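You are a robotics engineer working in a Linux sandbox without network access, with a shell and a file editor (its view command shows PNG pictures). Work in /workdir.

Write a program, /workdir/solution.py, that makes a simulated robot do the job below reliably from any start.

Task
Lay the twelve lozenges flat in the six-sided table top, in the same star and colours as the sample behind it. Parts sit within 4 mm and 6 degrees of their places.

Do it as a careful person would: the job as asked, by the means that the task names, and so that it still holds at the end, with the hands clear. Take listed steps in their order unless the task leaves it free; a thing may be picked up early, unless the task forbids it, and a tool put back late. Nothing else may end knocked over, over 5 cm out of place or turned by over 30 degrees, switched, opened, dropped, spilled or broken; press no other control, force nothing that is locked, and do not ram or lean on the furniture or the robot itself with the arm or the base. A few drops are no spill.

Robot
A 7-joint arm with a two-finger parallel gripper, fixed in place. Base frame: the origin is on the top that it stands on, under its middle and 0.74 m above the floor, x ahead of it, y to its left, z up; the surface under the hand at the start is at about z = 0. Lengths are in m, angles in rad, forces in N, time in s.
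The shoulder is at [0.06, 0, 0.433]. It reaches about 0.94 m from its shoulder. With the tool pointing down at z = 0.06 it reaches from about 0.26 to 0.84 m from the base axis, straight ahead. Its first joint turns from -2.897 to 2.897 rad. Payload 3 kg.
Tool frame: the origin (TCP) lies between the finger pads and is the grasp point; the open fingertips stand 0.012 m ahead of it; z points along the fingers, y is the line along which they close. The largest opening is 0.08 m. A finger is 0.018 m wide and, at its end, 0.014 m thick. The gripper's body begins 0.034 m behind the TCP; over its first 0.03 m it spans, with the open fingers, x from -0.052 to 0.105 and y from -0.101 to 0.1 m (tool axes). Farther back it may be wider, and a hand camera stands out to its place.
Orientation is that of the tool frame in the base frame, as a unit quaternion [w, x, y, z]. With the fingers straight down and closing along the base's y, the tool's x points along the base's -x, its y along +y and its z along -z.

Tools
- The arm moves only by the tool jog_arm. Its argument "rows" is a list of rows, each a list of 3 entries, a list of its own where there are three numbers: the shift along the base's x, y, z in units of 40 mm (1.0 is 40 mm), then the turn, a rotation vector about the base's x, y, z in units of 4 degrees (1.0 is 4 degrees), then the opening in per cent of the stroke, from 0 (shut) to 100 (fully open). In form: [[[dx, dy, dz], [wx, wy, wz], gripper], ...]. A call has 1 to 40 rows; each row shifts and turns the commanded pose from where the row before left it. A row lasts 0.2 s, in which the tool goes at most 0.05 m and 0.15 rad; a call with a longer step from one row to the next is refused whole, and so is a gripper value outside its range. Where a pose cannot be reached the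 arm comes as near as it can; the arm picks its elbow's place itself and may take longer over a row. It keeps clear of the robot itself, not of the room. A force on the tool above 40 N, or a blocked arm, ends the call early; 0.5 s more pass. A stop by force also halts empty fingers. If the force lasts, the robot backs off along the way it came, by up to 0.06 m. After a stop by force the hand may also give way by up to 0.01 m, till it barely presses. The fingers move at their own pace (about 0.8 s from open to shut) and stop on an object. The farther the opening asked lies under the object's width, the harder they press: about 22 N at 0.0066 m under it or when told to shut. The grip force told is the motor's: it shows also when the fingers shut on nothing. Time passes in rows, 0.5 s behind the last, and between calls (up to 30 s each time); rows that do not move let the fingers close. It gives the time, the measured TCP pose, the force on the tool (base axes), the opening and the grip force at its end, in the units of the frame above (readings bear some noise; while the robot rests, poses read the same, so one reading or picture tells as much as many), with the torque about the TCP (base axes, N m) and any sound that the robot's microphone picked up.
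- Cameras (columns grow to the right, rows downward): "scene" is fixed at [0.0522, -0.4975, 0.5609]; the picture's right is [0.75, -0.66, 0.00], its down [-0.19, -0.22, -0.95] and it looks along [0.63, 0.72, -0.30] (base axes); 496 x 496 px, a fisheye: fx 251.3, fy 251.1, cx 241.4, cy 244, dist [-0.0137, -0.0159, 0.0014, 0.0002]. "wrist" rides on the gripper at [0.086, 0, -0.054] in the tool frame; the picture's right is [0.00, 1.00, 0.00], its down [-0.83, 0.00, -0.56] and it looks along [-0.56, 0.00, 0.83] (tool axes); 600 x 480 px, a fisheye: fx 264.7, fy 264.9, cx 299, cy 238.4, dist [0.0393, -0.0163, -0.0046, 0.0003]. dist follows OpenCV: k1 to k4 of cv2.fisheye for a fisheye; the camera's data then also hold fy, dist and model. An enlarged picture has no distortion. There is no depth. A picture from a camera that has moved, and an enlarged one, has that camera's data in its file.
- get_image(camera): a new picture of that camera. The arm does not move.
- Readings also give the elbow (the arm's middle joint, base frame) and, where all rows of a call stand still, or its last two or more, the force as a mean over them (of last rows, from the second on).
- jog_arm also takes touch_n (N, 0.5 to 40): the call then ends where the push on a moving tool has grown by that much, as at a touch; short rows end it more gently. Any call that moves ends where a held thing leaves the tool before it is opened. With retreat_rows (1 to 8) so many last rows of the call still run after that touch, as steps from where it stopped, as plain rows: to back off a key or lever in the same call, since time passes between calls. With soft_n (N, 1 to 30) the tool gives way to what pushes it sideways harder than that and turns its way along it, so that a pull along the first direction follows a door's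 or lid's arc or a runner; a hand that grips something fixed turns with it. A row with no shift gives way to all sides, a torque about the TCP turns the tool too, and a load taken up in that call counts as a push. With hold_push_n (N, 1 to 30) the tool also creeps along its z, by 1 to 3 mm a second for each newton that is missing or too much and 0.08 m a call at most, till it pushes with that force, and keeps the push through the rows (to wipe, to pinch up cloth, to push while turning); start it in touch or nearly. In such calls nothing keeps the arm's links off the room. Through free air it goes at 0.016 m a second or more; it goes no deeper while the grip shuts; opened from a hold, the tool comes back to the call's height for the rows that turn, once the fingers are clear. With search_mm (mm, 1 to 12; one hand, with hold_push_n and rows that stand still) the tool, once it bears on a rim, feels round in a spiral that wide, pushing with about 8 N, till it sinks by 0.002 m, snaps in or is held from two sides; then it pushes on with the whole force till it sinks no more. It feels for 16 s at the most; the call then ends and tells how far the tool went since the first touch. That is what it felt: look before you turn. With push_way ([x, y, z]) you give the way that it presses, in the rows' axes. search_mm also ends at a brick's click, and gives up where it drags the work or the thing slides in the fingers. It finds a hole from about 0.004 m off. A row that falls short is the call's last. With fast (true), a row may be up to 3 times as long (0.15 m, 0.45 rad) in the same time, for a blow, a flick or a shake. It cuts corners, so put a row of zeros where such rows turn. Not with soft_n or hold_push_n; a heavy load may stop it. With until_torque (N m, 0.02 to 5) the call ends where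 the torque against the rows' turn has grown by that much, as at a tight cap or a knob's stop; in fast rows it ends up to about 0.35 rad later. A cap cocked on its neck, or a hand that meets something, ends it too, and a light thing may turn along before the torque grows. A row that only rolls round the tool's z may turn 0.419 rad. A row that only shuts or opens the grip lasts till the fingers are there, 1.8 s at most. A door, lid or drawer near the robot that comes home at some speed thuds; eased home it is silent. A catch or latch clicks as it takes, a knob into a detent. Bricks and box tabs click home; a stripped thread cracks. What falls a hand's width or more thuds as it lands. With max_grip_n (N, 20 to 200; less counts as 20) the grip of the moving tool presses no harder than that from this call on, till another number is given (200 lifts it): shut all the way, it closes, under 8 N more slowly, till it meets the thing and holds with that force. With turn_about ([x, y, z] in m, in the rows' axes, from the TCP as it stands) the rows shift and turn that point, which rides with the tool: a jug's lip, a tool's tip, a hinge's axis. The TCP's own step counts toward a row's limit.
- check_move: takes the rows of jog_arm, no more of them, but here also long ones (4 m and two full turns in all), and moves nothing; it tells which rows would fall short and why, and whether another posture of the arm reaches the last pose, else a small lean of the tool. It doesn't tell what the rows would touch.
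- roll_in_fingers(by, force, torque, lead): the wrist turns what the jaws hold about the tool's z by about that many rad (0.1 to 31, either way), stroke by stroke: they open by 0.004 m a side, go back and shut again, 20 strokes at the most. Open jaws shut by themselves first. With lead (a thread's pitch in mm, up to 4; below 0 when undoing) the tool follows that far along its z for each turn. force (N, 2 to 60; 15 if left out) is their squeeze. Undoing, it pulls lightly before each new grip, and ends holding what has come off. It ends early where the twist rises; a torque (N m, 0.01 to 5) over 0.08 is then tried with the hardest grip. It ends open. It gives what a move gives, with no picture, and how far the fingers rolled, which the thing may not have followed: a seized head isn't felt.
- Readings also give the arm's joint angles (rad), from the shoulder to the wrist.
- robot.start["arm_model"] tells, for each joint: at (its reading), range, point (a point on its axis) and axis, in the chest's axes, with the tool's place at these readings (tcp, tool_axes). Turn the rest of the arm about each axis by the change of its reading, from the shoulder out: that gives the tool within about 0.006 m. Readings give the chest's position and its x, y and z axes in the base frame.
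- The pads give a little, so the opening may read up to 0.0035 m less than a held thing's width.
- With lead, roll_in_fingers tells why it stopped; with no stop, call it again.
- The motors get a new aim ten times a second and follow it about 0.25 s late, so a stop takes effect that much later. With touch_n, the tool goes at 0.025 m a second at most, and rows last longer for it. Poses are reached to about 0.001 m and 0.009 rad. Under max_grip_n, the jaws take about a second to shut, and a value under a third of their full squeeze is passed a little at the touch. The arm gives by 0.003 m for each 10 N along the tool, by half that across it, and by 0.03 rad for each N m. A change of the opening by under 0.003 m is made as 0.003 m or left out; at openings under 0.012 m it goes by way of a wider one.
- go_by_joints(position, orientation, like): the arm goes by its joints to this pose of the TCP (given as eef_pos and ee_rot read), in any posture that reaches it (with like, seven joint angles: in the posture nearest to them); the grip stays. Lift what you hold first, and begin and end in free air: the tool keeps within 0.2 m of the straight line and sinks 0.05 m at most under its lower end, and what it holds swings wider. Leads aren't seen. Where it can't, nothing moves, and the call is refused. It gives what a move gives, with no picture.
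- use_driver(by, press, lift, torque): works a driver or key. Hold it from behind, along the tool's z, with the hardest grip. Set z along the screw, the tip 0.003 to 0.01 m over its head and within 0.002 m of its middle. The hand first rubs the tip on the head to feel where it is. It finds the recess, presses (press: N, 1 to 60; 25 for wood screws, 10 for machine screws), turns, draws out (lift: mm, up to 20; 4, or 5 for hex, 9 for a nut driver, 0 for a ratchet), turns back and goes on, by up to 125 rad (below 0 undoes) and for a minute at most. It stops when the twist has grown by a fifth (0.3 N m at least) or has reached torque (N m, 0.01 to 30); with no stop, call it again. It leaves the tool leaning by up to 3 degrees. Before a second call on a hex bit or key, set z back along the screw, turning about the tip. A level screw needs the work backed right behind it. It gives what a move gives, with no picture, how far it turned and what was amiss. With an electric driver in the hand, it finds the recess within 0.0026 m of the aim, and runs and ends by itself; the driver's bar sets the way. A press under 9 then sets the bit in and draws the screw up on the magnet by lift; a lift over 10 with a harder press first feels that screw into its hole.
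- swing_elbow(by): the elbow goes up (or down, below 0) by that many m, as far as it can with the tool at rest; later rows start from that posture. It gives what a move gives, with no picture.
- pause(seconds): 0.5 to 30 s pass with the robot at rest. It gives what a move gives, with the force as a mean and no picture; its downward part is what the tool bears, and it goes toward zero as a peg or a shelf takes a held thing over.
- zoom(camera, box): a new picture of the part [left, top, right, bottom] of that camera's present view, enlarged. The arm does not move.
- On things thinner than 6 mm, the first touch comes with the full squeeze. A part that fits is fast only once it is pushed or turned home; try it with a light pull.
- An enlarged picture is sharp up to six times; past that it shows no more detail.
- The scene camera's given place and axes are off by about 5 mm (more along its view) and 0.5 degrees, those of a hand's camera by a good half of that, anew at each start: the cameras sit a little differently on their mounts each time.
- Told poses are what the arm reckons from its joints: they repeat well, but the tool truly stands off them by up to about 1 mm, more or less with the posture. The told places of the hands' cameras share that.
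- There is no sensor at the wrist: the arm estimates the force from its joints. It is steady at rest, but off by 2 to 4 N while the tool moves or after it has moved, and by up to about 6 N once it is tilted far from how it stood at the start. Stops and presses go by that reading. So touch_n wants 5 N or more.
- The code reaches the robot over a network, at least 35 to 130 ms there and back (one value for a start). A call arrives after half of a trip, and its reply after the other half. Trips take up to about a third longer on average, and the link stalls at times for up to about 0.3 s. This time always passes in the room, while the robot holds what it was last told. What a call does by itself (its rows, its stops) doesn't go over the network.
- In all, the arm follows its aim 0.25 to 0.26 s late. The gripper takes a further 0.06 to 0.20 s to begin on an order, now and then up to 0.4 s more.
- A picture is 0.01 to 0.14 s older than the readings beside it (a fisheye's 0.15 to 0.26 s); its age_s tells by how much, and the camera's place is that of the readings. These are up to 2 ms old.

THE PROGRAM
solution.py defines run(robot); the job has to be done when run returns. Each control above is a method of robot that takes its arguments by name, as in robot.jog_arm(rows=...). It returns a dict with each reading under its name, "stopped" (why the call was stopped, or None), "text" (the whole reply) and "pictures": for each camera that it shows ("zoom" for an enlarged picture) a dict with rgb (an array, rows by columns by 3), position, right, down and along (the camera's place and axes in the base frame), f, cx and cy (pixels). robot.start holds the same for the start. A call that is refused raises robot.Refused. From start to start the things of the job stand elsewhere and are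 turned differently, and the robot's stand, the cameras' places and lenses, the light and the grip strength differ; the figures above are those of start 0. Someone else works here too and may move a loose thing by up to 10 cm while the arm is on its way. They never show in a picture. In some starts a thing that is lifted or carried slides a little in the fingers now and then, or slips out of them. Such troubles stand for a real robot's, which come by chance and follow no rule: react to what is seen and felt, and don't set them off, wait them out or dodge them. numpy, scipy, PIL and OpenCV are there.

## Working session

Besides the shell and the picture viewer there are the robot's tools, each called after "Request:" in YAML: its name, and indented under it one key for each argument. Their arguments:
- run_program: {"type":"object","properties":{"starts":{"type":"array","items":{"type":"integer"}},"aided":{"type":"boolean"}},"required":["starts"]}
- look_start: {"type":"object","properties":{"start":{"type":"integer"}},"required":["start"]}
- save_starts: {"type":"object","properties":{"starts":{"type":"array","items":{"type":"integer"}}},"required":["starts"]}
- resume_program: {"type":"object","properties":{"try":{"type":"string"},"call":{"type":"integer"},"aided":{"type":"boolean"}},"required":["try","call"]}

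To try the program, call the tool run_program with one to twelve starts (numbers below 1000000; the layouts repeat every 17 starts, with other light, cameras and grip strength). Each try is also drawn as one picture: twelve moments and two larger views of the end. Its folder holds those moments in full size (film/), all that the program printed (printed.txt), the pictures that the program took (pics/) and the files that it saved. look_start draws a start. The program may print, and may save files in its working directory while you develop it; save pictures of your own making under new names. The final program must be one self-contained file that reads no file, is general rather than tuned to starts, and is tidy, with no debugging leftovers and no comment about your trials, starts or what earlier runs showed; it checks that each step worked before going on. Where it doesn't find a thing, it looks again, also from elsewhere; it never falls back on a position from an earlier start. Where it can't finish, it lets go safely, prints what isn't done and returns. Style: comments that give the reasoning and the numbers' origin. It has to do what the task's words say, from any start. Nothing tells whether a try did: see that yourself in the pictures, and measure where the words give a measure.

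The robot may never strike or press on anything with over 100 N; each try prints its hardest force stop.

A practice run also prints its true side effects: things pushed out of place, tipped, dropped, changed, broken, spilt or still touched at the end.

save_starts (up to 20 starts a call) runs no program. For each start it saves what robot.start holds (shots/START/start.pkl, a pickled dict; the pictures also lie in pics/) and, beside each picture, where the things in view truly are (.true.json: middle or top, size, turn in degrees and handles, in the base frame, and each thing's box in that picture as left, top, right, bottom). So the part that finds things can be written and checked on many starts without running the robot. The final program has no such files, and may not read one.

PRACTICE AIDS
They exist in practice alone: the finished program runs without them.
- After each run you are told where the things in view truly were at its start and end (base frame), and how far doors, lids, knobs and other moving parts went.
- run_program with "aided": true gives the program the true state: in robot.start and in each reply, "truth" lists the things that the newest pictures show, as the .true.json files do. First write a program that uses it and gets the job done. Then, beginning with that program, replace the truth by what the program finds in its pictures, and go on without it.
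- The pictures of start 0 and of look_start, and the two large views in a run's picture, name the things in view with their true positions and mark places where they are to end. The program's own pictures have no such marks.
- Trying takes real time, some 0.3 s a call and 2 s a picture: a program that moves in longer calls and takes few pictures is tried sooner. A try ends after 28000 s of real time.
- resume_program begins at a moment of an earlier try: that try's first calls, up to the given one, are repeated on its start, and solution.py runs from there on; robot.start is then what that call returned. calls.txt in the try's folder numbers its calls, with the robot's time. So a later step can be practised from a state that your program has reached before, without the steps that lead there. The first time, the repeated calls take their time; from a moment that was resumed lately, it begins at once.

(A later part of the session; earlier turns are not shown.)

```bash
cd /workdir && ls -la . src dev runs | head -100 && cat src/p1_geometry.py
```

```text
.:
total 88
drwxr-xr-x  8 agent agent  4096 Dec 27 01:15 .
drwxr-xr-x 22 root  root   4096 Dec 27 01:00 ..
drwxr-xr-x  2 agent agent  4096 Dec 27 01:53 dev
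drwxr-xr-x  2 agent agent  4096 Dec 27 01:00 pics
drwxr-xr-x 26 agent agent  4096 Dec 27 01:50 runs
drwxr-xr-x 19 agent agent  4096 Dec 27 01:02 shots
-rw-r--r--  1 agent agent 55834 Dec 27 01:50 solution.py
drwxr-xr-x  2 agent agent  4096 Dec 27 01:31 src
drwxr-xr-x  3 agent agent  4096 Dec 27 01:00 start0

dev:
total 252
drwxr-xr-x 2 agent agent   4096 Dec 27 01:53 .
drwxr-xr-x 8 agent agent   4096 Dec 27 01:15 ..
-rw-r--r-- 1 agent agent   1990 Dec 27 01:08 base.py
-rwxr-xr-x 1 agent agent    200 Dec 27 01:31 build.sh
-rw-r--r-- 1 agent agent   5630 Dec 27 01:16 cal.pkl
-rw-r--r-- 1 agent agent   3092 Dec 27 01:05 cal0.py
-rw-r--r-- 1 agent agent 154928 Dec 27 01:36 col.npy
-rw-r--r-- 1 agent agent   2255 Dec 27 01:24 e_drag.py
-rw-r--r-- 1 agent agent   1158 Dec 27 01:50 e_elbow.py
-rw-r--r-- 1 agent agent   2271 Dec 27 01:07 kin.py
-rw-r--r-- 1 agent agent   1963 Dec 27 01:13 lib.py
-rw-r--r-- 1 agent agent   1807 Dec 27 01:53 rl.py
-rw-r--r-- 1 agent agent    577 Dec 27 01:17 t22.py
-rw-r--r-- 1 agent agent    909 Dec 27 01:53 t_a.py
-rw-r--r-- 1 agent agent    753 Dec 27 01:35 t_col.py
-rw-r--r-- 1 agent agent    653 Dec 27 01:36 t_col2.py
-rw-r--r-- 1 agent agent   1457 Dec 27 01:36 t_col3.py
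-rw-r--r-- 1 agent agent   1527 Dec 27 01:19 t_loz.py
-rw-r--r-- 1 agent agent    839 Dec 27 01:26 t_reach.py
-rw-r--r-- 1 agent agent    399 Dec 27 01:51 t_reach2.py
-rw-r--r-- 1 agent agent    745 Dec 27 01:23 t_sample.py
-rw-r--r-- 1 agent agent   1614 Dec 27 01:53 t_stock.py
-rw-r--r-- 1 agent agent   1796 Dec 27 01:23 t_tray.py
-rw-r--r-- 1 agent agent   4318 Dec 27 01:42 wrap.py

runs:
total 104
drwxr-xr-x 26 agent agent 4096 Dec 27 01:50 .
drwxr-xr-x  8 agent agent 4096 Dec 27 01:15 ..
drwxr-xr-x  3 agent agent 4096 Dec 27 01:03 002_start2
drwxr-xr-x  4 agent agent 4096 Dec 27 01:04 003_start2
drwxr-xr-x  4 agent agent 4096 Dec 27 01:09 004_start7
drwxr-xr-x  4 agent agent 4096 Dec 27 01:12 005_start10
drwxr-xr-x  4 agent agent 4096 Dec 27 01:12 005_start11
drwxr-xr-x  4 agent agent 4096 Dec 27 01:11 005_start17
drwxr-xr-x  4 agent agent 4096 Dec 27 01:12 005_start18
drwxr-xr-x  4 agent agent 4096 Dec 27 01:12 005_start19
drwxr-xr-x  4 agent agent 4096 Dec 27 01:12 005_start20
drwxr-xr-x  4 agent agent 4096 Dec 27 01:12 005_start21
drwxr-xr-x  4 agent agent 4096 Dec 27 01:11 005_start22
drwxr-xr-x  4 agent agent 4096 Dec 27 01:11 005_start23
drwxr-xr-x  4 agent agent 4096 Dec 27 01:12 005_start7
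drwxr-xr-x  4 agent agent 4096 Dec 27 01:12 005_start8
drwxr-xr-x  4 agent agent 4096 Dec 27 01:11 005_start9
drwxr-xr-x  4 agent agent 4096 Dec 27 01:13 006_start12
drwxr-xr-x  4 agent agent 4096 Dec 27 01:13 006_start13
drwxr-xr-x  4 agent agent 4096 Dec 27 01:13 006_start14
drwxr-xr-x  4 agent agent 4096 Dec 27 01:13 006_start15
drwxr-xr-x  4 agent agent 4096 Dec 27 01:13 006_start16
drwxr-xr-x  4 agent agent 4096 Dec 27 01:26 007_start14
drwxr-xr-x  4 agent agent 4096 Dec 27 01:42 008_start3
drwxr-xr-x  4 agent agent 4096 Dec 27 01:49 009_start3
drwxr-xr-x  4 agent agent 4096 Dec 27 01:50 010_start3

src:
total 72
drwxr-xr-x 2 agent agent  4096 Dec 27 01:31 .
drwxr-xr-x 8 agent agent  4096 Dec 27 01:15 ..
-rw-r--r-- 1 agent agent  5836 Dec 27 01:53 p1_geometry.py
-rw-r--r-- 1 agent agent 14848 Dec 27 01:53 p2_vision.py
-rw-r--r-- 1 agent agent 11437 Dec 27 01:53 p3_finding.py
-rw-r--r-- 1 agent agent  4285 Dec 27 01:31 p4_arm.py
-rw-r--r-- 1 agent agent 20014 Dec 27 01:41 p5_job.py
import itertools
from dataclasses import dataclass

import cv2
import numpy as np
from scipy.cluster.hierarchy import fclusterdata
from scipy.ndimage import gaussian_filter1d, maximum_filter
from scipy.optimize import linear_sum_assignment
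from scipy.spatial.transform import Rotation

# ---------------------------------------------------------------- sizes (m, rad)

# A lozenge is a prism on a 60 degree rhombus. Its frame lies in the middle of its top face,
# with x along the long diagonal.
SIDE, THICK = 0.061, 0.017
FLATS = SIDE * np.sin(np.pi / 3)        # between two parallel sides; also half the long diagonal

# The table top is a hexagonal tray. Its frame lies in its middle at the height of the rim,
# with x toward the side that faces the sample. Widths are from the middle to a side.
TRAY_OUTER, TRAY_INNER = 0.1385, 0.1085
RIM_Z, FLOOR_Z = 0.020, 0.008
LAID_Z = FLOOR_Z + THICK                # top face of a lozenge that lies in the tray

# Laid edge to edge, the pattern is 2.8 mm narrower all round than the tray. The cells' middles
# are set so far out that this play is shared among all joints, 1.7 mm each.
CORNER_RADIUS, STAR_RADIUS = 1.5 * SIDE + 0.0029, FLATS + 0.0017

# The sample leans back on a stand; this is the height of its pattern's middle.
SAMPLE_Z, SAMPLE_LEAN = 0.1535, np.radians(14.5)

# The robot: where its first joint's axis stands, and the tool's axes when it points down.
AXIS = np.array([0.06, 0.0])
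DOWN = np.diag([-1.0, 1.0, -1.0])
ROLL_MIDDLE = np.radians(45)            # the last joint turns 164 degrees to either side of this
TIP = 0.012                             # fingertips ahead of the grasp point
STROKE = 0.08


# ---------------------------------------------------------------- geometry

def frame(position=(0, 0, 0), turn=(0, 0, 0)):
    """A 4 x 4 pose from a position and a rotation vector."""
    pose = np.eye(4)
    pose[:3, :3] = Rotation.from_rotvec(turn).as_matrix()
    pose[:3, 3] = position
    return pose


def level(x, y, z, yaw):
    return frame((x, y, z), (0, 0, yaw))


def apply(pose, points):
    return np.asarray(points) @ pose[:3, :3].T + pose[:3, 3]


def inverse(pose):
    return np.linalg.inv(pose)


def shifted(pose, shift):
    moved = pose.copy()
    moved[:3, 3] += shift
    return moved


def difference(goal, pose):
    """Shift and rotation vector, in base axes, that take pose to goal."""
    turn = Rotation.from_matrix(goal[:3, :3] @ pose[:3, :3].T).as_rotvec()
    return np.r_[goal[:3, 3] - pose[:3, 3], turn]


def advanced(pose, step):
    """The pose after a step of the kind that difference() gives."""
    moved = shifted(pose, step[:3])
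    moved[:3, :3] = Rotation.from_rotvec(step[3:]).as_matrix() @ pose[:3, :3]
    return moved


def yaw_of(pose):
    return np.arctan2(pose[1, 0], pose[0, 0])


def tilt_of(pose):
    return np.arccos(min(1.0, abs(pose[2, 2])))


def twins(pose):
    """A lozenge looks the same after half a turn."""
    return pose, pose @ level(0, 0, 0, np.pi)


def aligned(pose, like):
    """The twin of a lozenge's pose that is turned most like another."""
    return max(twins(pose), key=lambda twin: twin[:3, 0] @ like[:3, 0])


def heading(angle):
    return np.array([np.cos(angle), np.sin(angle), 0.0])


def apart(a, b):
    """Distance between two poses, seen from above."""
    return np.linalg.norm(a[:2, 3] - b[:2, 3])


class Prism:
    """A convex prism that hangs from its top face, which lies at z = 0 of its frame."""

    def __init__(self, corners, height):
        self.height = height
        self.starts = np.array([(x, y, 0.0) for x, y, *_ in corners])
        self.ends = np.roll(self.starts, -1, axis=0)
        outward = np.cross(self.ends - self.starts, (0, 0, 1))
        self.normals = outward / np.linalg.norm(outward, axis=1, keepdims=True)
        self.offsets = (self.normals * self.starts).sum(axis=1)
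        self.stretches = round(np.linalg.norm(outward[0]) / 0.012)      # per side, to fit edges by
        self.rim = np.linspace(self.starts, self.ends, 10, endpoint=False).reshape(-1, 3)

    def corners(self, margin):
        """The corners of the prism, grown by about that much all round."""
        top = self.starts * (1 + margin / self.offsets[0]) + (0, 0, margin)
        return np.vstack([top, top - (0, 0, self.height + 2 * margin)])

    def outside(self, points):
        """How far points lie outside the outline, seen along the prism's z."""
        return (points @ self.normals.T - self.offsets).max(axis=-1)

    def clearance(self, points):
        """A lower bound of the points' distance from the solid; below 0 inside it."""
        z = points[..., 2]
        return np.maximum(self.outside(points), np.maximum(z, -self.height - z))


def hexagon(to_side, height):
    return Prism([heading(np.pi / 6 + k * np.pi / 3) * to_side / np.cos(np.pi / 6)
                  for k in range(6)], height)


LOZENGE = Prism([(FLATS, 0), (0, SIDE / 2), (-FLATS, 0), (0, -SIDE / 2)], THICK)
TRAY = hexagon(TRAY_OUTER, RIM_Z)
RECESS = hexagon(TRAY_INNER, RIM_Z - FLOOR_Z)
SAMPLE = hexagon(TRAY_OUTER, 0.13)      # with the strut behind it
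SAMPLE_FOOT = Prism([(0.13, 0.115), (-0.055, 0.115), (-0.055, -0.115), (0.13, -0.115)], 0.04)

# Points spread over the inner 60 % of a lozenge's top face, to read its colour.
FACE = np.array([(FLATS * (u + v) / 2, SIDE * (u - v) / 4, 0.0)
                 for u in np.linspace(-0.6, 0.6, 5) for v in np.linspace(-0.6, 0.6, 5)])


def pattern(corner_radius, star_radius):
    """The twelve cells in a hexagon's frame: six across its corners, then the star's six points."""
    corners = [level(*heading(a) * corner_radius, a + np.pi / 2)
               for a in np.radians(np.arange(30, 360, 60))]
    star = [level(*heading(a) * star_radius, a) for a in np.radians(np.arange(0, 360, 60))]
    return corners + star
```

```bash
cd /workdir && cat src/p2_vision.py
```

```text
# ---------------------------------------------------------------- pictures

# Colours are taken as (lightness, red - green, green - blue) of the square roots of the pixel
# values: on that scale a wood keeps nearly the same two chroma values in light and in shade.
# Lightness counts less, since shadows change it too.
COLOUR_AXES = np.array([[0, 0.4, 0], [1, -1, 0], [0, 1, -1]], np.float32)


class View:
    """One picture of the hand camera. What shows the hand itself is blanked out with NaN."""

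    def __init__(self, picture, tool, mount):
        self.lens = picture
        self.tool = tool
        self.mount = mount                  # shared correction of the camera's told pose
        axes = np.stack([picture["right"], picture["down"], picture["along"]], axis=1)
        self.told = frame(picture["position"], Rotation.from_matrix(axes).as_rotvec())
        self.image = cv2.GaussianBlur(np.sqrt(picture["rgb"].astype(np.float32)), (0, 0), 0.6)
        self.image = self.image @ COLOUR_AXES.T
        # Outside the lens's circle the picture is black all over.
        height, width = self.image.shape[:2]
        rows, columns = np.indices((height, width))
        outer = np.hypot(columns - picture["cx"], rows - picture["cy"]) > 0.47 * width
        mask = (outer & (cv2.blur(picture["rgb"].max(axis=2), (3, 3)) < 14)).astype(np.uint8)
        mask = cv2.dilate(mask, np.ones((9, 9), np.uint8))
        # The gripper's body fills the picture below its front edge.
        edge = self.pixels(apply(tool, [(0.03, y, -0.037) for y in np.linspace(-0.13, 0.13, 27)]))
        cv2.fillPoly(mask, [np.vstack([edge, (width, height), (0, height)]).astype(np.int32)], 1)
        self.image[mask > 0] = np.nan

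    @property
    def pose(self):
        return self.told @ self.mount

    def blank(self, points):
        """Takes a near thing out of the picture, so that its edges are not mistaken for others."""
        mask = np.zeros(self.image.shape[:2], np.uint8)
        cv2.fillConvexPoly(mask, cv2.convexHull(self.pixels(points).round().astype(np.int32)), 1)
        self.image[mask > 0] = np.nan

    def blank_fingers(self, opening):
        profile = ((-0.001, 0.014), (0.018, 0.014), (-0.001, -0.012), (0.038, -0.03),
                   (0.008, -0.04), (0.038, -0.04))
        for side in (-1, 1):
            self.blank(apply(self.tool, [(x, side * (opening / 2 + y), z)
                                         for x in (-0.012, 0.012) for y, z in profile]))

    def pixels(self, points):
        """Projection by OpenCV's fisheye model."""
        x, y, z = np.moveaxis(apply(inverse(self.pose), points), -1, 0)
        off_axis = np.hypot(x, y) + 1e-12
        angle = np.minimum(np.arctan2(off_axis, z), 1.5)
        scale = angle * np.polyval([*self.lens["dist"][::-1], 1], angle ** 2) / off_axis
        return np.stack([self.lens["cx"] + self.lens["f"] * scale * x,
                         self.lens["cy"] + self.lens["fy"] * scale * y], axis=-1)

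    def colours(self, points):
        """The colour at each point in space; NaN where the picture does not show it."""
        where = self.pixels(points).astype(np.float32)
        grid = where.reshape(-1, where.shape[-2], 2)
        read = cv2.remap(self.image, grid, None, cv2.INTER_LINEAR, borderValue=(np.nan,) * 3)
        return read.reshape(*where.shape[:-1], 3)

    def pixel_size(self, point):
        return np.linalg.norm(point - self.pose[:3, 3]) / self.lens["f"]


def outline_candidates(views, shape, middle, reach, step, count):
    """Level poses, at the height of middle and within reach of it, where shape's outline shows.

    Each view is redrawn as seen from above. Edges at that height coincide in all views and
    edges at other heights do not, so the mean edge strength picks out the right ones.
    """
    ticks = np.arange(-reach, reach + step / 2, step)
    plane = np.stack([*np.meshgrid(ticks, ticks), np.zeros((len(ticks),) * 2)], axis=-1) + middle
    half = 0.4 * np.linalg.norm(shape.ends[0] - shape.starts[0]) / step
    u, v = np.meshgrid(*[np.arange(-int(half) - 2, int(half) + 3)] * 2)
    directions = np.radians(np.arange(0, 180, 5))
    strength = np.zeros((len(directions), len(ticks), len(ticks)), np.float32)
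    weight = np.zeros_like(strength)
    for view in views:
        flat = cv2.GaussianBlur(view.colours(plane), (5, 5), 1.0)
        slopes = [cv2.Sobel(flat, cv2.CV_32F, *order) / 2 for order in ((1, 0), (0, 1))]
        seen = np.isfinite(slopes[0] + slopes[1]).all(axis=2)
        slopes = [np.where(seen[..., None], slope, 0) for slope in slopes]
        sharpness = np.linalg.norm(plane - view.pose[:3, 3], axis=2) ** -3.0 * seen
        for k, a in enumerate(directions):
            cos, sin = float(np.cos(a)), float(np.sin(a))
            line = np.clip(1 - abs(u * cos + v * sin), 0, 1) * (abs(v * cos - u * sin) <= half)
            across = cv2.filter2D(slopes[0] * cos + slopes[1] * sin, -1, line / line.sum())
            strength[k] += sharpness * np.tanh(np.linalg.norm(across, axis=2) / 1.5)
            weight[k] += sharpness
    strength /= weight + 1e-6
    # The outline repeats after half a turn (lozenge) or a sixth of one (hexagon).
    yaws = directions if len(shape.starts) == 4 else directions[:12]
    score = np.zeros((len(yaws), len(ticks), len(ticks)), np.float32)
    for k, yaw in enumerate(yaws):
        turn = level(0, 0, 0, yaw)
        for centre, normal in zip(apply(turn, (shape.starts + shape.ends) / 2),
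                                  apply(turn, shape.normals)):
            index = round(np.degrees(np.arctan2(normal[1], normal[0])) / 5) % len(directions)
            move = np.float32([[1, 0, -centre[0] / step], [0, 1, -centre[1] / step]])
            score[k] += cv2.warpAffine(strength[index], move, score.shape[1:]) / len(shape.starts)
    peaks = (score == maximum_filter(score, (7, 9, 9), mode="wrap")) & (score > 0.3)
    found = sorted(np.argwhere(peaks), key=lambda peak: -score[tuple(peak)])
    return [level(*plane[row, column], yaws[k]) for k, row, column in found[:count]]


# ---------------------------------------------------------------- fitting shapes to edges

# An edge is looked for at these offsets, as shares of the reach; a few more serve the smoothing.
TICKS = np.arange(-21, 22) / 16
SCATTER = np.random.default_rng(0).uniform(-1, 1, (3000, 6))


@dataclass
class Edges:
    """Short stretches of a shape's edges and where one view shows them; a row per stretch."""
    points: np.ndarray          # on the shape, in its frame
    place: np.ndarray           # which stretch of the outline it is, counted round the shape
    sharp: np.ndarray           # whether it is the top's edge with the background right behind it
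    normals: np.ndarray         # square to the edge and to the line of sight, in base axes
    span: np.ndarray            # how far to either side it was looked for
    strength: np.ndarray        # the change of colour at each of the TICKS
    seen_at: np.ndarray         # the likeliest edge, in the base frame
    contrast: np.ndarray
    sigma: np.ndarray           # how well that is known

    def errors(self, pose):
        return ((self.seen_at - apply(pose, self.points)) * self.normals).sum(axis=1)

    def weights(self, pose, spread):
        """Inverse variances, cut down for faint edges and for those far from the fit."""
        scale = np.hypot(self.sigma, spread)
        return (np.clip(self.contrast / 0.6 - 0.3, 0, 1) / self.sigma ** 2
                / (1 + (self.errors(pose) / (2 * scale)) ** 2) ** 2)

    def slopes(self, pose, about):
        """How the errors fall as the shape is shifted, and turned about a point."""
        arms = apply(pose, self.points) - about
        return np.hstack([self.normals, np.cross(arms, self.normals)])

    def merits(self, pose, steps):
        """How much of the shape would lie on edges after each of these steps."""
        ticks = self.slopes(pose, pose[:3, 3]) @ steps.T / self.span[:, None] - TICKS[0]
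        index = np.clip(ticks / (TICKS[1] - TICKS[0]) + 1.5, 0, len(TICKS) + 1).astype(int)
        table = np.pad(np.tanh(self.strength / 1.5), ((0, 0), (1, 1)))
        return np.where(self.sharp, 1, 0.6) @ np.take_along_axis(table, index, axis=1)


def find_edges(view, shape, pose, reach, clearance=None):
    """Looks for the shape's edges up to reach to either side of where pose puts them.

    Of a side that faces the camera, both the top edge and the foot are used, but count less: the
    one fades when top and side are lit alike, the other in its own shadow. clearance, if given,
    knows the things around, and the stretches that they hide are left out.
    """
    eye = view.pose[:3, 3]
    along = np.linspace(0.07, 0.93, 5 * shape.stretches)[:, None]
    tops = shape.starts[:, None] + along * (shape.ends - shape.starts)[:, None]
    tops = tops.reshape(-1, 5, 3)
    facing = np.repeat(shape.normals @ apply(inverse(pose), eye) - shape.offsets, shape.stretches)
    place = np.r_[np.arange(len(tops)), np.flatnonzero(facing > 0)]
    local = np.vstack([tops, tops[facing > 0] - (0, 0, shape.height)])
    points = apply(pose, local)
    middles = points[:, 2]
    distance = np.linalg.norm(eye - middles, axis=1)
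    rays = (eye - middles) / distance[:, None]
    normals = np.cross(points[:, 1] - points[:, 0], rays)
    normals /= np.linalg.norm(normals, axis=1, keepdims=True)
    pixel = distance / view.lens["f"]
    span = np.maximum(reach, 3 * pixel)
    across = (span[:, None] * TICKS)[..., None] * normals[:, None]
    profile = view.colours(points[:, :, None] + across[:, None]).mean(axis=1)
    # Scaled so that a sharp step reads about as its height.
    strength = np.linalg.norm(gaussian_filter1d(profile, 2.5, 1, order=1, mode="nearest"), axis=2)
    strength *= 2.5 * np.hypot(2.5, 16 * pixel / span)[:, None]
    shown = np.isfinite(strength).all(axis=1)
    if clearance:
        sight = middles[:, None] + rays[:, None] * np.arange(0.003, 0.045, 0.004)[:, None]
        shown &= clearance(sight).min(axis=1) > -0.0005
    if not shown.any():
        return None

    before, here, after = strength[:, :-2], strength[:, 1:-1], strength[:, 2:]
    crests = np.where((here >= before) & (here > after), here, 0)
    # Any clear edge counts the same, so that a neighbour's stronger one does not win.
    best = np.arange(len(here)), np.argmax(np.tanh(crests) * np.exp(-TICKS[1:-1] ** 2), axis=1)
    bend = np.minimum(before - 2 * here + after, -1e-6)[best]
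    offset = span * (TICKS[1:-1][best[1]] - np.clip((after - before)[best] / bend / 2, -1, 1) / 16)
    wall = np.maximum(shape.height * facing[place] / distance, 0)       # how wide the side looks
    sigma = np.hypot(np.hypot(0.4 * pixel, 0.00015), np.minimum(wall / 2, pixel))
    columns = (local[:, 2], place, wall == 0, normals, span, strength,
               middles + offset[:, None] * normals, crests[best], sigma)
    return Edges(*(column[shown] for column in columns))


def settle(seen, pose, start, sigma, reach):
    """The pose that suits the edges best, given that it is within about sigma of start."""
    prior = np.diag(np.asarray(sigma, float) ** -2)
    for spread in reach / 2 ** np.arange(1, 5):
        matrix, pull = prior.copy(), prior @ difference(start, pose)
        for edges in seen:
            slopes, weights = edges.slopes(pose, pose[:3, 3]), edges.weights(pose, spread)
            matrix += slopes.T @ (slopes * weights[:, None])
            pull += slopes.T @ (weights * edges.errors(pose))
        pose = advanced(pose, np.linalg.solve(matrix, pull))
    return pose


def fit(views, shape, start, sigma, clearance=None):
    """Moves a pose onto the shape's edges. sigma is how far it may be off: x, y, z and turns.

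    Single edges are easily mistaken for each other, so the whole outline is first tried at poses
    scattered ever more closely round the best one. Gives the pose and its support: the share of
    the outline that was found there, for the worst side and on the whole.
    """
    def look(reach):
        return [edges for view in views if (edges := find_edges(view, shape, pose, reach, clearance))]

    pose, spread = start, 2 * np.asarray(sigma, float)
    while spread[:3].max() > 0.0025:
        seen, best = look(1.2 * spread[:3].max()), np.zeros(6)
        for scale in (1, 0.4) if seen else ():
            steps = np.vstack([best, best + scale * spread * SCATTER])
            best = steps[np.argmax(sum(edges.merits(pose, steps) for edges in seen))]
        pose, spread = advanced(pose, best), spread / 3
    for reach in (0.002, 0.0012):
        seen = look(reach)
        pose = settle(seen, pose, start, sigma, reach)
    hits, total = np.zeros((2, len(shape.starts) * shape.stretches))
    for edges in seen:
        near = (abs(edges.errors(pose)) < 0.0005 + 2 * edges.sigma) & (edges.contrast > 0.45)
        hits[np.unique(edges.place[near])] += 1 / edges.span.min()
        total[np.unique(edges.place)] += 1 / edges.span.min()
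    hits, total = (tally.reshape(-1, shape.stretches).sum(axis=1) for tally in (hits, total))
    shares = hits / np.maximum(total, 1e-9)
    return pose, (shares.min(), shares.mean())


def calibrate(views, tray, mount):
    """Fits the tray's pose and, in place, the camera mount's error to the tray's outer edge.

    Views with the hand turned different ways tell the two apart. Gives the tray's pose.
    """
    # The mount is good to about 3 mm and 0.3 degrees; the tray lies level on the bench.
    prior = np.diag(np.array([0.004] * 3 + [0.01] * 3 + [0.1, 0.1, 0.001, 1e-3, 1e-3, 1]) ** -2)
    for reach in (0.012, 0.007, 0.004, 0.002, 0.0015):
        seen = [(view, edges) for view in views if (edges := find_edges(view, TRAY, tray, reach))]
        change = np.zeros(12)
        on_bench = level(*tray[:2, 3], RIM_Z, yaw_of(tray))
        rest = np.r_[difference(np.eye(4), mount), difference(on_bench, tray)]
        rows, errors, weights = [], [], []
        for view, edges in seen:
            top = edges.sharp
            by_camera = -edges.slopes(tray, view.pose[:3, 3]) @ np.kron(np.eye(2), view.told[:3, :3])
            rows.append(np.hstack([by_camera, edges.slopes(tray, tray[:3, 3])])[top])
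            errors.append(edges.errors(tray)[top])
            weights.append(edges.weights(tray, 1.0)[top])
        rows, errors, weights = np.vstack(rows), np.concatenate(errors), np.concatenate(weights)
        for spread in reach / 2 ** np.arange(5):
            robust = weights / (1 + (errors - rows @ change) ** 2 / (spread ** 2 + 0.0006 ** 2)) ** 2
            change = np.linalg.solve(prior + rows.T @ (rows * robust[:, None]),
                                     prior @ rest + rows.T @ (robust * errors))
        mount[:] = advanced(mount, change[:6])
        tray = advanced(tray, change[6:])
    return tray
```

```bash
cd /workdir && cat src/p3_finding.py
```

```text
# ---------------------------------------------------------------- finding things

WOODS = 3                               # a light one, a red one and a dark one

# Bright light washes a wood's colour out. These axes discount that: along each, one wood varies
# by about 0.25 between sun and shade, while the woods lie 1.5 and more apart on the first.
TONE_AXES = np.array([[0.5, 1.85, -1], [0, 0.3, 0.6], [-0.4, 0, 0]])

ANYHOW = [0.007, 0.007, 0.005, 0.2, 0.2, 0.1]       # how far one that may be tilted may be off


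def tone_at(views, points):
    """The tone of a surface and how uneven it is, from the views that show most of its points."""
    reads, weights = [], []
    for view in views:
        colours = view.colours(points)
        colours = colours[np.isfinite(colours).all(axis=1)]
        if len(colours) > 0.7 * len(points):
            middle = np.median(colours, axis=0)
            reads.append([*middle, abs((colours - middle) @ TONE_AXES[0]).mean()])
            weights.append(view.pixel_size(points.mean(axis=0)) ** -2)
    mean = np.average(reads, axis=0, weights=weights) if reads else np.full(4, np.nan)
    return TONE_AXES @ mean[:3], mean[3]


def find_tray(views):
    """The tray's pose, up to a sixth of a turn, or None."""
    seeds = outline_candidates(views, TRAY, np.array([0.3, 0, RIM_Z]), 0.75, 0.005, 4)
    fits = [fit(views, TRAY, seed, [0.005, 0.005, 0.002, 0.005, 0.005, 0.04]) for seed in seeds]
    pose, (_, support) = max(fits, key=lambda found: found[1][1], default=(None, (0, 0)))
    return pose if support > 0.45 else None


def find_sample(views, tray):
    """The pose of the sample's face, with x up along it, or None.

    It is looked for behind each side of the tray that faces away from the robot. No colours are
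    assumed: the right pose is the one where each cell is of one colour and its neighbours differ.
    """
    cells = pattern(1.5 * SIDE, FLATS)
    spots = np.array([apply(cell, 0.62 * np.vstack([LOZENGE.starts, FACE[12]])) for cell in cells])
    first, second = np.array([pair for pair in itertools.combinations(range(12), 2)
                              if apart(cells[pair[0]], cells[pair[1]]) < 1.05 * SIDE]).T
    upright = frame(turn=(0, SAMPLE_LEAN - np.pi / 2, 0))

    def best(stands):
        points = np.array([apply(stand @ upright, spots) for stand in stands])
        merit = np.zeros(len(stands))
        for view in views:
            colours = view.colours(points.reshape(len(stands), -1, 3)).reshape(points.shape)
            mean = colours.mean(axis=2)
            uneven = np.linalg.norm(colours - mean[:, :, None], axis=3).mean(axis=2)
            contrast = np.linalg.norm(mean[:, first] - mean[:, second], axis=2)
            merit += np.nansum(np.tanh(contrast) - np.tanh(uneven[:, first] + uneven[:, second]),
                               axis=1)
        return stands[np.argmax(merit)], merit.max()

    outward = tray[:3, 3] - (*AXIS, 0)
    sides = [level(*tray[:2, 3], SAMPLE_Z, yaw) for yaw in yaw_of(tray) + np.arange(6) * np.pi / 3
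             if heading(yaw) @ outward > 0]
    offsets = [level(x, y, 0, yaw) for x in np.arange(0.17, 0.37, 0.015)
               for y in np.arange(-0.2, 0.2, 0.012) for yaw in np.radians(np.arange(-24, 25, 8))]
    stand, _ = max((best([side @ offset for offset in offsets]) for side in sides),
                   key=lambda found: found[1])
    stand, merit = best([stand @ level(0.004 * x, 0.003 * y, 0, 0.03 * yaw)
                         for x, y, yaw in itertools.product(range(-4, 5), repeat=3)])
    # One clear view of the whole pattern gives about 0.6 for each of its 18 joints.
    return stand @ upright if merit > 9 else None


def read_sample(views, sample):
    """Each wood's tone and each cell's wood, or None if a cell is not in view."""
    tones = np.array([tone_at(views, apply(sample @ cell, FACE))[0]
                      for cell in pattern(1.5 * SIDE, FLATS)])
    if not np.isfinite(tones).all():
        return None
    kinds = fclusterdata(tones, WOODS, "maxclust", method="ward") - 1
    return np.array([tones[kinds == k].mean(axis=0) for k in range(WOODS)]), kinds


def flat(off):
    """How far a lozenge that lies flat may be from its supposed pose."""
    return [off, off, 0.0005, 0.002, 0.002, off / FLATS]


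def facing(sample):
    """The way from the sample's front to its back."""
    return np.arctan2(-sample[0, 1], sample[1, 1])


@dataclass(eq=False)
class Lozenge:
    """A piece as last seen, or a cell of the pattern as it is to be filled."""
    pose: np.ndarray
    wood: int = -1
    tone: np.ndarray = None
    support: float = 0.0

    def lies_in(self, cell, shift=0.0022, turn=np.radians(3.5)):
        miss = difference(aligned(self.pose, cell.pose), cell.pose)
        return (self.wood == cell.wood and np.linalg.norm(miss[:3]) < shift
                and np.linalg.norm(miss[3:]) < turn)


class Bench:
    """What is known of the things on the bench."""

    def __init__(self, tray, sample, woods, kinds):
        # The sample is copied as if it were laid on its back: its top is the tray's far side.
        yaw = max(yaw_of(tray) + np.arange(6) * np.pi / 3,
                  key=lambda yaw: np.cos(yaw - facing(sample)))
        self.tray = level(*tray[:2, 3], RIM_Z, yaw)
        self.sample = sample
        self.woods = woods
        laid = shifted(self.tray, (0, 0, LAID_Z - RIM_Z))
        self.cells = [Lozenge(laid @ cell, kind)
                      for cell, kind in zip(pattern(CORNER_RADIUS, STAR_RADIUS), kinds)]
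        self.pieces = []

    def fixtures(self, points):
        """The points' distance from the sample, and from a wall that may stand right behind it."""
        foot = level(*self.sample[:2, 3], SAMPLE_FOOT.height, facing(self.sample))
        return np.min([SAMPLE.clearance(apply(inverse(self.sample), points)),
                       SAMPLE_FOOT.clearance(apply(inverse(foot), points)),
                       (foot[:3, 3] - points) @ self.tray[:3, 0] + SAMPLE.height], axis=0)

    def clearance(self, points, skip=None):
        """The points' distance from the bench, the tray and the near pieces but one."""
        local = apply(inverse(self.tray), points)
        in_recess = np.minimum(-RECESS.outside(local), local[..., 2] + RECESS.height)
        gaps = np.minimum(points[..., 2], np.maximum(TRAY.clearance(local), in_recess))
        low, high = points.reshape(-1, 3).min(axis=0), points.reshape(-1, 3).max(axis=0)
        for piece in self.pieces:
            middle = piece.pose[:3, 3]
            if piece is not skip and np.linalg.norm(middle - np.clip(middle, low, high)) < 0.075:
                gaps = np.minimum(gaps, LOZENGE.clearance(apply(inverse(piece.pose), points)))
        return gaps

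    def room(self, pose, skip=None):
        """The gap all round a lozenge at this pose, taken at half its height."""
        points = np.vstack([LOZENGE.rim, FACE]) - (0, 0, THICK / 2)
        return self.clearance(apply(pose, points), skip).min()

    def over_tray(self, pose):
        return TRAY.outside(apply(inverse(self.tray) @ pose, LOZENGE.rim)).min() < -0.003

    def anchor(self, view, skip=None):
        """Corrects a view's pose by the edges of the tray and then of the pieces laid in it.

        The told pose is off by a millimetre or two, differently in each posture of the arm.
        """
        parts = [(TRAY, self.tray, None)] + [
            (LOZENGE, piece.pose, piece) for piece in self.pieces
            if piece is not skip and any(piece.lies_in(cell) for cell in self.cells)]
        told, tray = view.told, self.tray
        for reach, count in ((0.004, 1), (0.002, None), (0.0015, None)):
            seen = []
            for shape, pose, piece in parts[:count]:
                offset = inverse(self.tray) @ pose
                back = self.tray @ inverse(tray)
                edges = find_edges(view, shape, tray @ offset, reach,
                                   lambda points: self.clearance(apply(back, points), piece))
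                if edges:
                    edges.points = apply(offset, edges.points)
                    edges.sigma = np.hypot(edges.sigma, 0.0005 if piece else 0)
                    seen.append(edges)
            tray = settle(seen, tray, self.tray, [0.0012, 0.0012, 0.0005] + [0.003] * 3, reach)
        view.told = self.tray @ inverse(tray) @ told

    def measure(self, views, pose, sigma, skip=None):
        """The lozenge that lies within about sigma of pose, or None if there is none."""
        shown = [view for view in views
                 if np.isfinite(view.colours(apply(pose, FACE))).mean() > 0.7]
        views = sorted(shown, key=lambda view: view.pixel_size(pose[:3, 3]))[:4]
        pose, (worst, mean) = fit(views, LOZENGE, pose, sigma,
                                  lambda points: self.clearance(points, skip))
        tone, uneven = tone_at(views, apply(pose, FACE))
        return Lozenge(pose, -1, tone, mean) if worst > 0.25 and mean > 0.68 and uneven < 0.3 else None

    def take_stock(self, views):
        """Finds the pieces anew: in the cells, flat on the bench, and then in any other pose."""
        self.pieces = []
        rim = hexagon((TRAY_INNER + TRAY_OUTER) / 2, 0).rim
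        tray_tone, _ = tone_at(views, apply(self.tray, rim))

        def is_wood(piece):
            # A gap between laid pieces has a lozenge's outline too, but shows the tray.
            off = np.linalg.norm(self.woods - piece.tone, axis=1).min()
            return off < 2 and not (self.over_tray(piece.pose)
                                    and np.linalg.norm(tray_tone - piece.tone) < 0.8 * off)

        def add(seeds, sigma):
            found = [piece for seed in seeds if (piece := self.measure(views, seed, sigma))]
            for piece in sorted(found, key=lambda piece: -piece.support):
                if (len(self.pieces) < len(self.cells) and is_wood(piece)
                        and self.room(piece.pose) > -0.003 and self.fixtures(piece.pose[:3, 3]) > 0):
                    self.pieces.append(piece)

        def seeds(height, reach, count):
            if len(self.pieces) == len(self.cells):
                return []
            middle = np.array([*self.tray[:2, 3], height])
            return [seed for seed in outline_candidates(views, LOZENGE, middle, reach, 0.004, count)
                    if self.room(seed) > -0.007 and self.fixtures(seed[:3, 3]) > 0]

        for cell in self.cells:
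            add([cell.pose], flat(0.0015))
        add(seeds(THICK, 0.66, 50), flat(0.003))
        add(seeds(LAID_Z, TRAY_INNER, 25), flat(0.003))
        for height in (0.026, 0.034, 0.042):
            add(seeds(height, 0.66, 50), ANYHOW)
        self.sort_woods()

    def sort_woods(self):
        """Gives each piece its wood. The sample is lit otherwise than the bench, so the tones are
        matched as a set, which a common shift does not upset. From then on the pieces' own count."""
        tones = np.array([piece.tone for piece in self.pieces]).reshape(-1, 3)
        kinds = np.array([cell.wood for cell in self.cells])
        _, cells = linear_sum_assignment(((tones[:, None] - self.woods[kinds]) ** 2).sum(axis=2))
        for piece, wood in zip(self.pieces, kinds[cells]):
            piece.wood = wood
        if len(self.pieces) == len(self.cells):
            self.woods = np.array([tones[kinds[cells] == k].mean(axis=0) for k in range(WOODS)])
```

```bash
cd /workdir && cat src/p4_arm.py && cat dev/wrap.py dev/build.sh dev/rl.py
```

```text
# ---------------------------------------------------------------- the arm

def polar(pose):
    """A tool pose as (radius, bearing, height, roll, lean x, lean y) about the first joint's axis.

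    Paths that are straight in these numbers go round the base, and since the roll is counted
    within the last joint's range, they never wind that joint past its ends.
    """
    x, y = pose[:2, 3] - AXIS
    bearing = np.arctan2(y, x)
    turn = Rotation.from_matrix(pose[:3, :3] @ DOWN)
    yaw = 2 * np.arctan2(*turn.as_quat()[2:])
    lean = (Rotation.from_rotvec((0, 0, -yaw)) * turn).as_rotvec()
    roll = (yaw - bearing - ROLL_MIDDLE + np.pi) % (2 * np.pi) + ROLL_MIDDLE - np.pi
    return np.array([np.hypot(x, y), bearing, pose[2, 3], roll, *lean[:2]])


def from_polar(radius, bearing, height, roll=0.0, lean_x=0.0, lean_y=0.0):
    pose = level(*(AXIS + radius * heading(bearing)[:2]), height, bearing + roll)
    pose = pose @ frame(turn=(lean_x, lean_y, 0))
    pose[:3, :3] = pose[:3, :3] @ DOWN
    return pose


def path(poses, length=0.045, angle=0.135):
    """The steps from the first pose through the others; by default just under a row's limits."""
    steps = []
    for a, b in itertools.pairwise(map(polar, poses)):
        change = b - a
        way = np.linalg.norm([change[0], change[1] * max(a[0], b[0]), change[2]])
        yaw = abs(change[1] + change[3])
        turn = np.hypot(yaw, np.hypot(*change[4:])) + 0.15 * min(yaw, np.hypot(*change[4:]))
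        count = int(np.ceil(max(way / length, turn / angle) - 1e-3))
        steps += [from_polar(*(a + change * (k + 1) / count)) for k in range(count)]
    return steps


class Arm:
    """Moves the tool to poses in the base frame and takes pictures with the hand camera."""

    def __init__(self, robot):
        self.robot = robot
        self.mount = np.eye(4)
        self._read(robot.start)
        self.aim = self.pose
        self.opening = self.width

    def _read(self, reply):
        w, *xyz = reply["ee_rot"]
        self.pose = frame(reply["eef_pos"], Rotation.from_quat([*xyz, w]).as_rotvec())
        self.width = reply["width"]

    def _rows(self, steps):
        changes = [difference(b, a) for a, b in itertools.pairwise([self.aim, *steps])]
        return [[(change[:3] / 0.04).tolist(), (np.degrees(change[3:]) / 4).tolist(),
                 float(np.clip(100 * self.opening / STROKE, 0, 100))] for change in changes]

    def _jog(self, steps, **guard):
        """Runs the steps; false if they were stopped or fell short."""
        for first in range(0, len(steps), 40):
            part = steps[first:first + 40]
            reply = self.robot.jog_arm(rows=self._rows(part), **guard)
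            self._read(reply)
            miss = difference(self.pose, part[-1])
            if reply["stopped"] or np.linalg.norm(miss[:3]) > 0.006 or abs(miss[3:]).max() > 0.04:
                self.aim = self.pose
                return False
            # Rows count from the commanded pose, which is not told. Friction leaves the tool a
            # little short of it, so the reckoning is drawn only half way to each reading.
            self.aim = advanced(part[-1], miss / 2)
        return True

    def move(self, *poses):
        """Through free air at full speed. A still row lets the arm settle for a picture."""
        return self._jog(path([self.aim, *poses]) + [poses[-1]])

    def feel(self, *poses, force=7.0):
        """Slowly, ending at a touch; the arm's force reading is off by up to 4 N on the move."""
        return self._jog(path([self.aim, *poses], 0.004, 0.03) + [poses[-1]], touch_n=force)

    def press_along(self, *poses):
        """Slowly, with no stop at a touch."""
        return self._jog(path([self.aim, poses[0]]) + [poses[0]] * 2 + path(poses, 0.004, 0.03))

    def grip(self, opening):
        self.opening = opening
        self._jog([self.aim] * 3)

    def reaches(self, *poses):
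        rows = self._rows(path([self.aim, *poses], 0.2, 0.6))
        return not rows or "would fall short" not in self.robot.check_move(rows=rows)

    def look(self):
        picture = self.robot.get_image(camera="wrist")["pictures"]["wrist"]
        view = View(picture, self.pose, self.width, self.mount)
        self.camera = view.pose
        return view


# ======== development logging (not part of the final program)
import pickle as _pk, time as _tm
_run=run
def run(robot):
    LOG=[];S={'truth':[],'r':robot.start,'n':0,'pic':0,'cm':0}
    def f(a,k=1000,d=1): return np.round(np.asarray(a)*k,d).tolist()
    class R:
        start=robot.start;Refused=robot.Refused
        def jog_arm(s,**k):
            r=robot.jog_arm(**k);S['r']=r;S['n']+=1
            if r['stopped'] or 'out of reach' in r['text']: print('     [call %d] stop:'%S['n'],r['stopped'] or r['text'][:200],r['eef_pos'],r['contact_force'],r['width'])
            return r
        def check_move(s,**k):
            S['n']+=1;S['cm']+=1;return robot.check_move(**k)
        def get_image(s,**k):
            r=robot.get_image(**k);S['truth']=r.get('truth',[]);S['n']+=1;S['pic']+=1;return r
        def __getattr__(s,n): return getattr(robot,n)
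    def near(p):
        T=[t for t in S['truth'] if 'loz' in t['name']]
        if not T: return ''
        t=min(T,key=lambda t:np.linalg.norm(np.array(t['centre'])+[0,0,.0085]-p[:3,3]))
        return 'truth-est %s yaw %.1f tilt %s'%(f(np.array(t['centre'])+[0,0,.0085]-p[:3,3]),(t['yaw']-np.degrees(yaw_of(p))+90)%180-90,t['tilt'])
    def hook(cls,name,fn):
        old=getattr(cls,name)
        def new(self,*a,**k): return fn(old,self,*a,**k)
        setattr(cls,name,new)
    def look(old,self):
        v=old(self);j=S['job']
        LOG.append(dict(pic={k:x for k,x in v.lens.items()},tool=self.pose,width=self.width,mount=self.mount.copy(),truth=S['truth'],call=S['n'],in_camera=j.in_camera,held=j.held is not None,
            bench=None if j.bench is None else dict(tray=j.bench.tray,sample=j.bench.sample,woods=j.bench.woods,kinds=[c.wood for c in j.bench.cells],pieces=[(p.pose,p.wood) for p in j.bench.pieces])))
        return v
    hook(Arm,'look',look)
    global fit
    _fit=fit
    def fit(*a,**k):
        r=_fit(*a,**k)
        if a[1] is LOZENGE: S['sup']=r[1]
        else: S['anch']=(difference(r[0],a[2]),r[1])
        return r
    def survey(old,self,*a):
        S['job']=self;t=_tm.time();old(self,*a)
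        print('survey',a,'pic',len(LOG),'t=%.0f'%S['r']['clock'],'pieces',len(self.bench.pieces),np.bincount([p.wood for p in self.bench.pieces]).tolist(),'kinds',[int(c.wood) for c in self.bench.cells],'open',len(self.open_cells()),'real %.0f'%(_tm.time()-t))
        for p in self.loose_pieces():
            if self.bench.over_tray(p.pose) or tilt_of(p.pose)>.03 or p.pose[2,3]>.02: print('   odd piece',f(p.pose[:3,3]),'tilt %.1f'%np.degrees(tilt_of(p.pose)),near(p.pose))
    hook(Job,'survey',survey)
    def take(old,self,piece,tool):
        c=polar(tool);print('take wood',piece.wood,'r %.3f az %.0f roll %.0f lean %.0f'%(c[0],*np.degrees([c[1],c[3],c[5]])),'call',S['n'],'t=%.0f'%S['r']['clock'],'checks',S['cm'])
        return old(self,piece,tool)
    hook(Job,'take',take)
    def lay(old,self,goal,*a):
        k=int(np.argmin([apart(c.pose,goal) for c in self.bench.cells]));print('  lay cell',k,'off %.1f'%(1000*apart(self.bench.cells[k].pose,goal)))
        return old(self,goal,*a)
    hook(Job,'lay',lay)
    def slide(old,self,piece,goal):
        print('slide by %.1f'%(1000*apart(piece.pose,goal)),'call',S['n']);return old(self,piece,goal)
    hook(Job,'slide',slide)
    def recheck(old,self,piece,*a):
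        b=piece.pose
        try: return old(self,piece,*a)
        finally:
            d=difference(piece.pose,b);print('    recheck #%d'%(len(LOG)-1),f(d[:3]),'yaw %.1f'%np.degrees(d[5]),'sup',f(S['sup'],1,2),near(piece.pose))
    hook(Job,'recheck',recheck)
    def held(old,self,*a,**k):
        b=self.in_camera;p=None
        try:
            p=old(self,*a,**k);return p
        finally:
            if p is None: print('    held #%d failed'%(len(LOG)-1),'w',self.arm.width,'sup',f(S['sup'],1,2))
            else:
                d=difference(inverse(b)@self.in_camera,np.eye(4));print('    held #%d'%(len(LOG)-1),'change',f(d[:3]),f(np.degrees(d[3:]),1),'sup',f(S['sup'],1,2),'tilt %.1f'%np.degrees(tilt_of(p)),near(p),('anchor %s %s'%(f(S['anch'][0]),f(S['anch'][1][1],1,2))) if a and a[0] else '')
    hook(Job,'look_at_held',held)
    try: _run(R())
    finally:
        for e in LOG: e['pic']['rgb']=cv2.imencode('.png',e['pic']['rgb'])[1]
        _pk.dump(LOG,open('log.pkl','wb'))
#!/bin/bash
cd /workdir
if [ "$1" = final ]; then cat src/p*.py > solution.py; else cat src/p*.py dev/wrap.py $1 > solution.py; fi
python -c "import solution" && wc -l solution.py; rm -rf __pycache__
import sys,time
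from lib import *
exec(''.join(open(f).read() for f in sorted(glob.glob('/workdir/src/p*.py'))))
def rlog(name):
    L=pickle.load(open(glob.glob(f'/workdir/runs/{name}*/log.pkl')[0],'rb'))
    for e in L: e['pic']['rgb']=cv2.imdecode(e['pic']['rgb'],1)
    return L
def view(e,mount=None,fingers=True):
    v=View(e['pic'],e['tool'],e['mount'] if mount is None else mount)
    if fingers: v.blank_fingers(e['width'])
    return v
def bench(e):
    b=e['bench'];B=Bench(b['tray'],b['sample'],b['woods'],b['kinds']);B.pieces=[Lozenge(p,w) for p,w in b['pieces']];return B
def draw(v,items=(),edges=(),k=1):
    im=v.lens['rgb'].copy();m=np.isnan(v.image[...,0]);im[m]=im[m]*.75+[0,0,50]
    im=cv2.resize(im,None,fx=k,fy=k,interpolation=cv2.INTER_CUBIC)
    for shape,pose in items:
        for p in v.pixels(apply(pose,shape.rim)): cv2.circle(im,tuple(((p+.5)*k-.5).round().astype(int).tolist()),1,(0,255,255),-1)
    for ed in edges:
        if ed is None: continue
        for p,c,o in zip(v.pixels(ed.seen_at),ed.contrast,ed.sharp): cv2.circle(im,tuple(((p+.5)*k-.5).round().astype(int).tolist()),2,(255,0,255) if c<.45 else (0,255,0) if o else (0,0,255),-1)
    return im
def show(L,idx,name='/tmp/v/a.png',n=3,k=1):
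    ims=[]
    for i in idx:
        e=L[i];v=view(e,fingers=not e['held']);items=[];ed=[]
        if e['bench']:
            B=bench(e);items=[(TRAY,B.tray)]+[(LOZENGE,p.pose) for p in B.pieces];ed=[find_edges(v,TRAY,B.tray,.004,B.clearance)]
        if e['held']: items.append((LOZENGE,v.pose@e['in_camera']));ed.append(find_edges(v,LOZENGE,v.pose@e['in_camera'],.003))
        im=draw(v,items,ed,k);cv2.putText(im,str(i),(5,25),0,.8,(255,255,255),2);ims.append(im)
    mont(ims,n,name)
if __name__=='__main__':
    show(rlog(sys.argv[1]),list(map(int,sys.argv[2:])))
```

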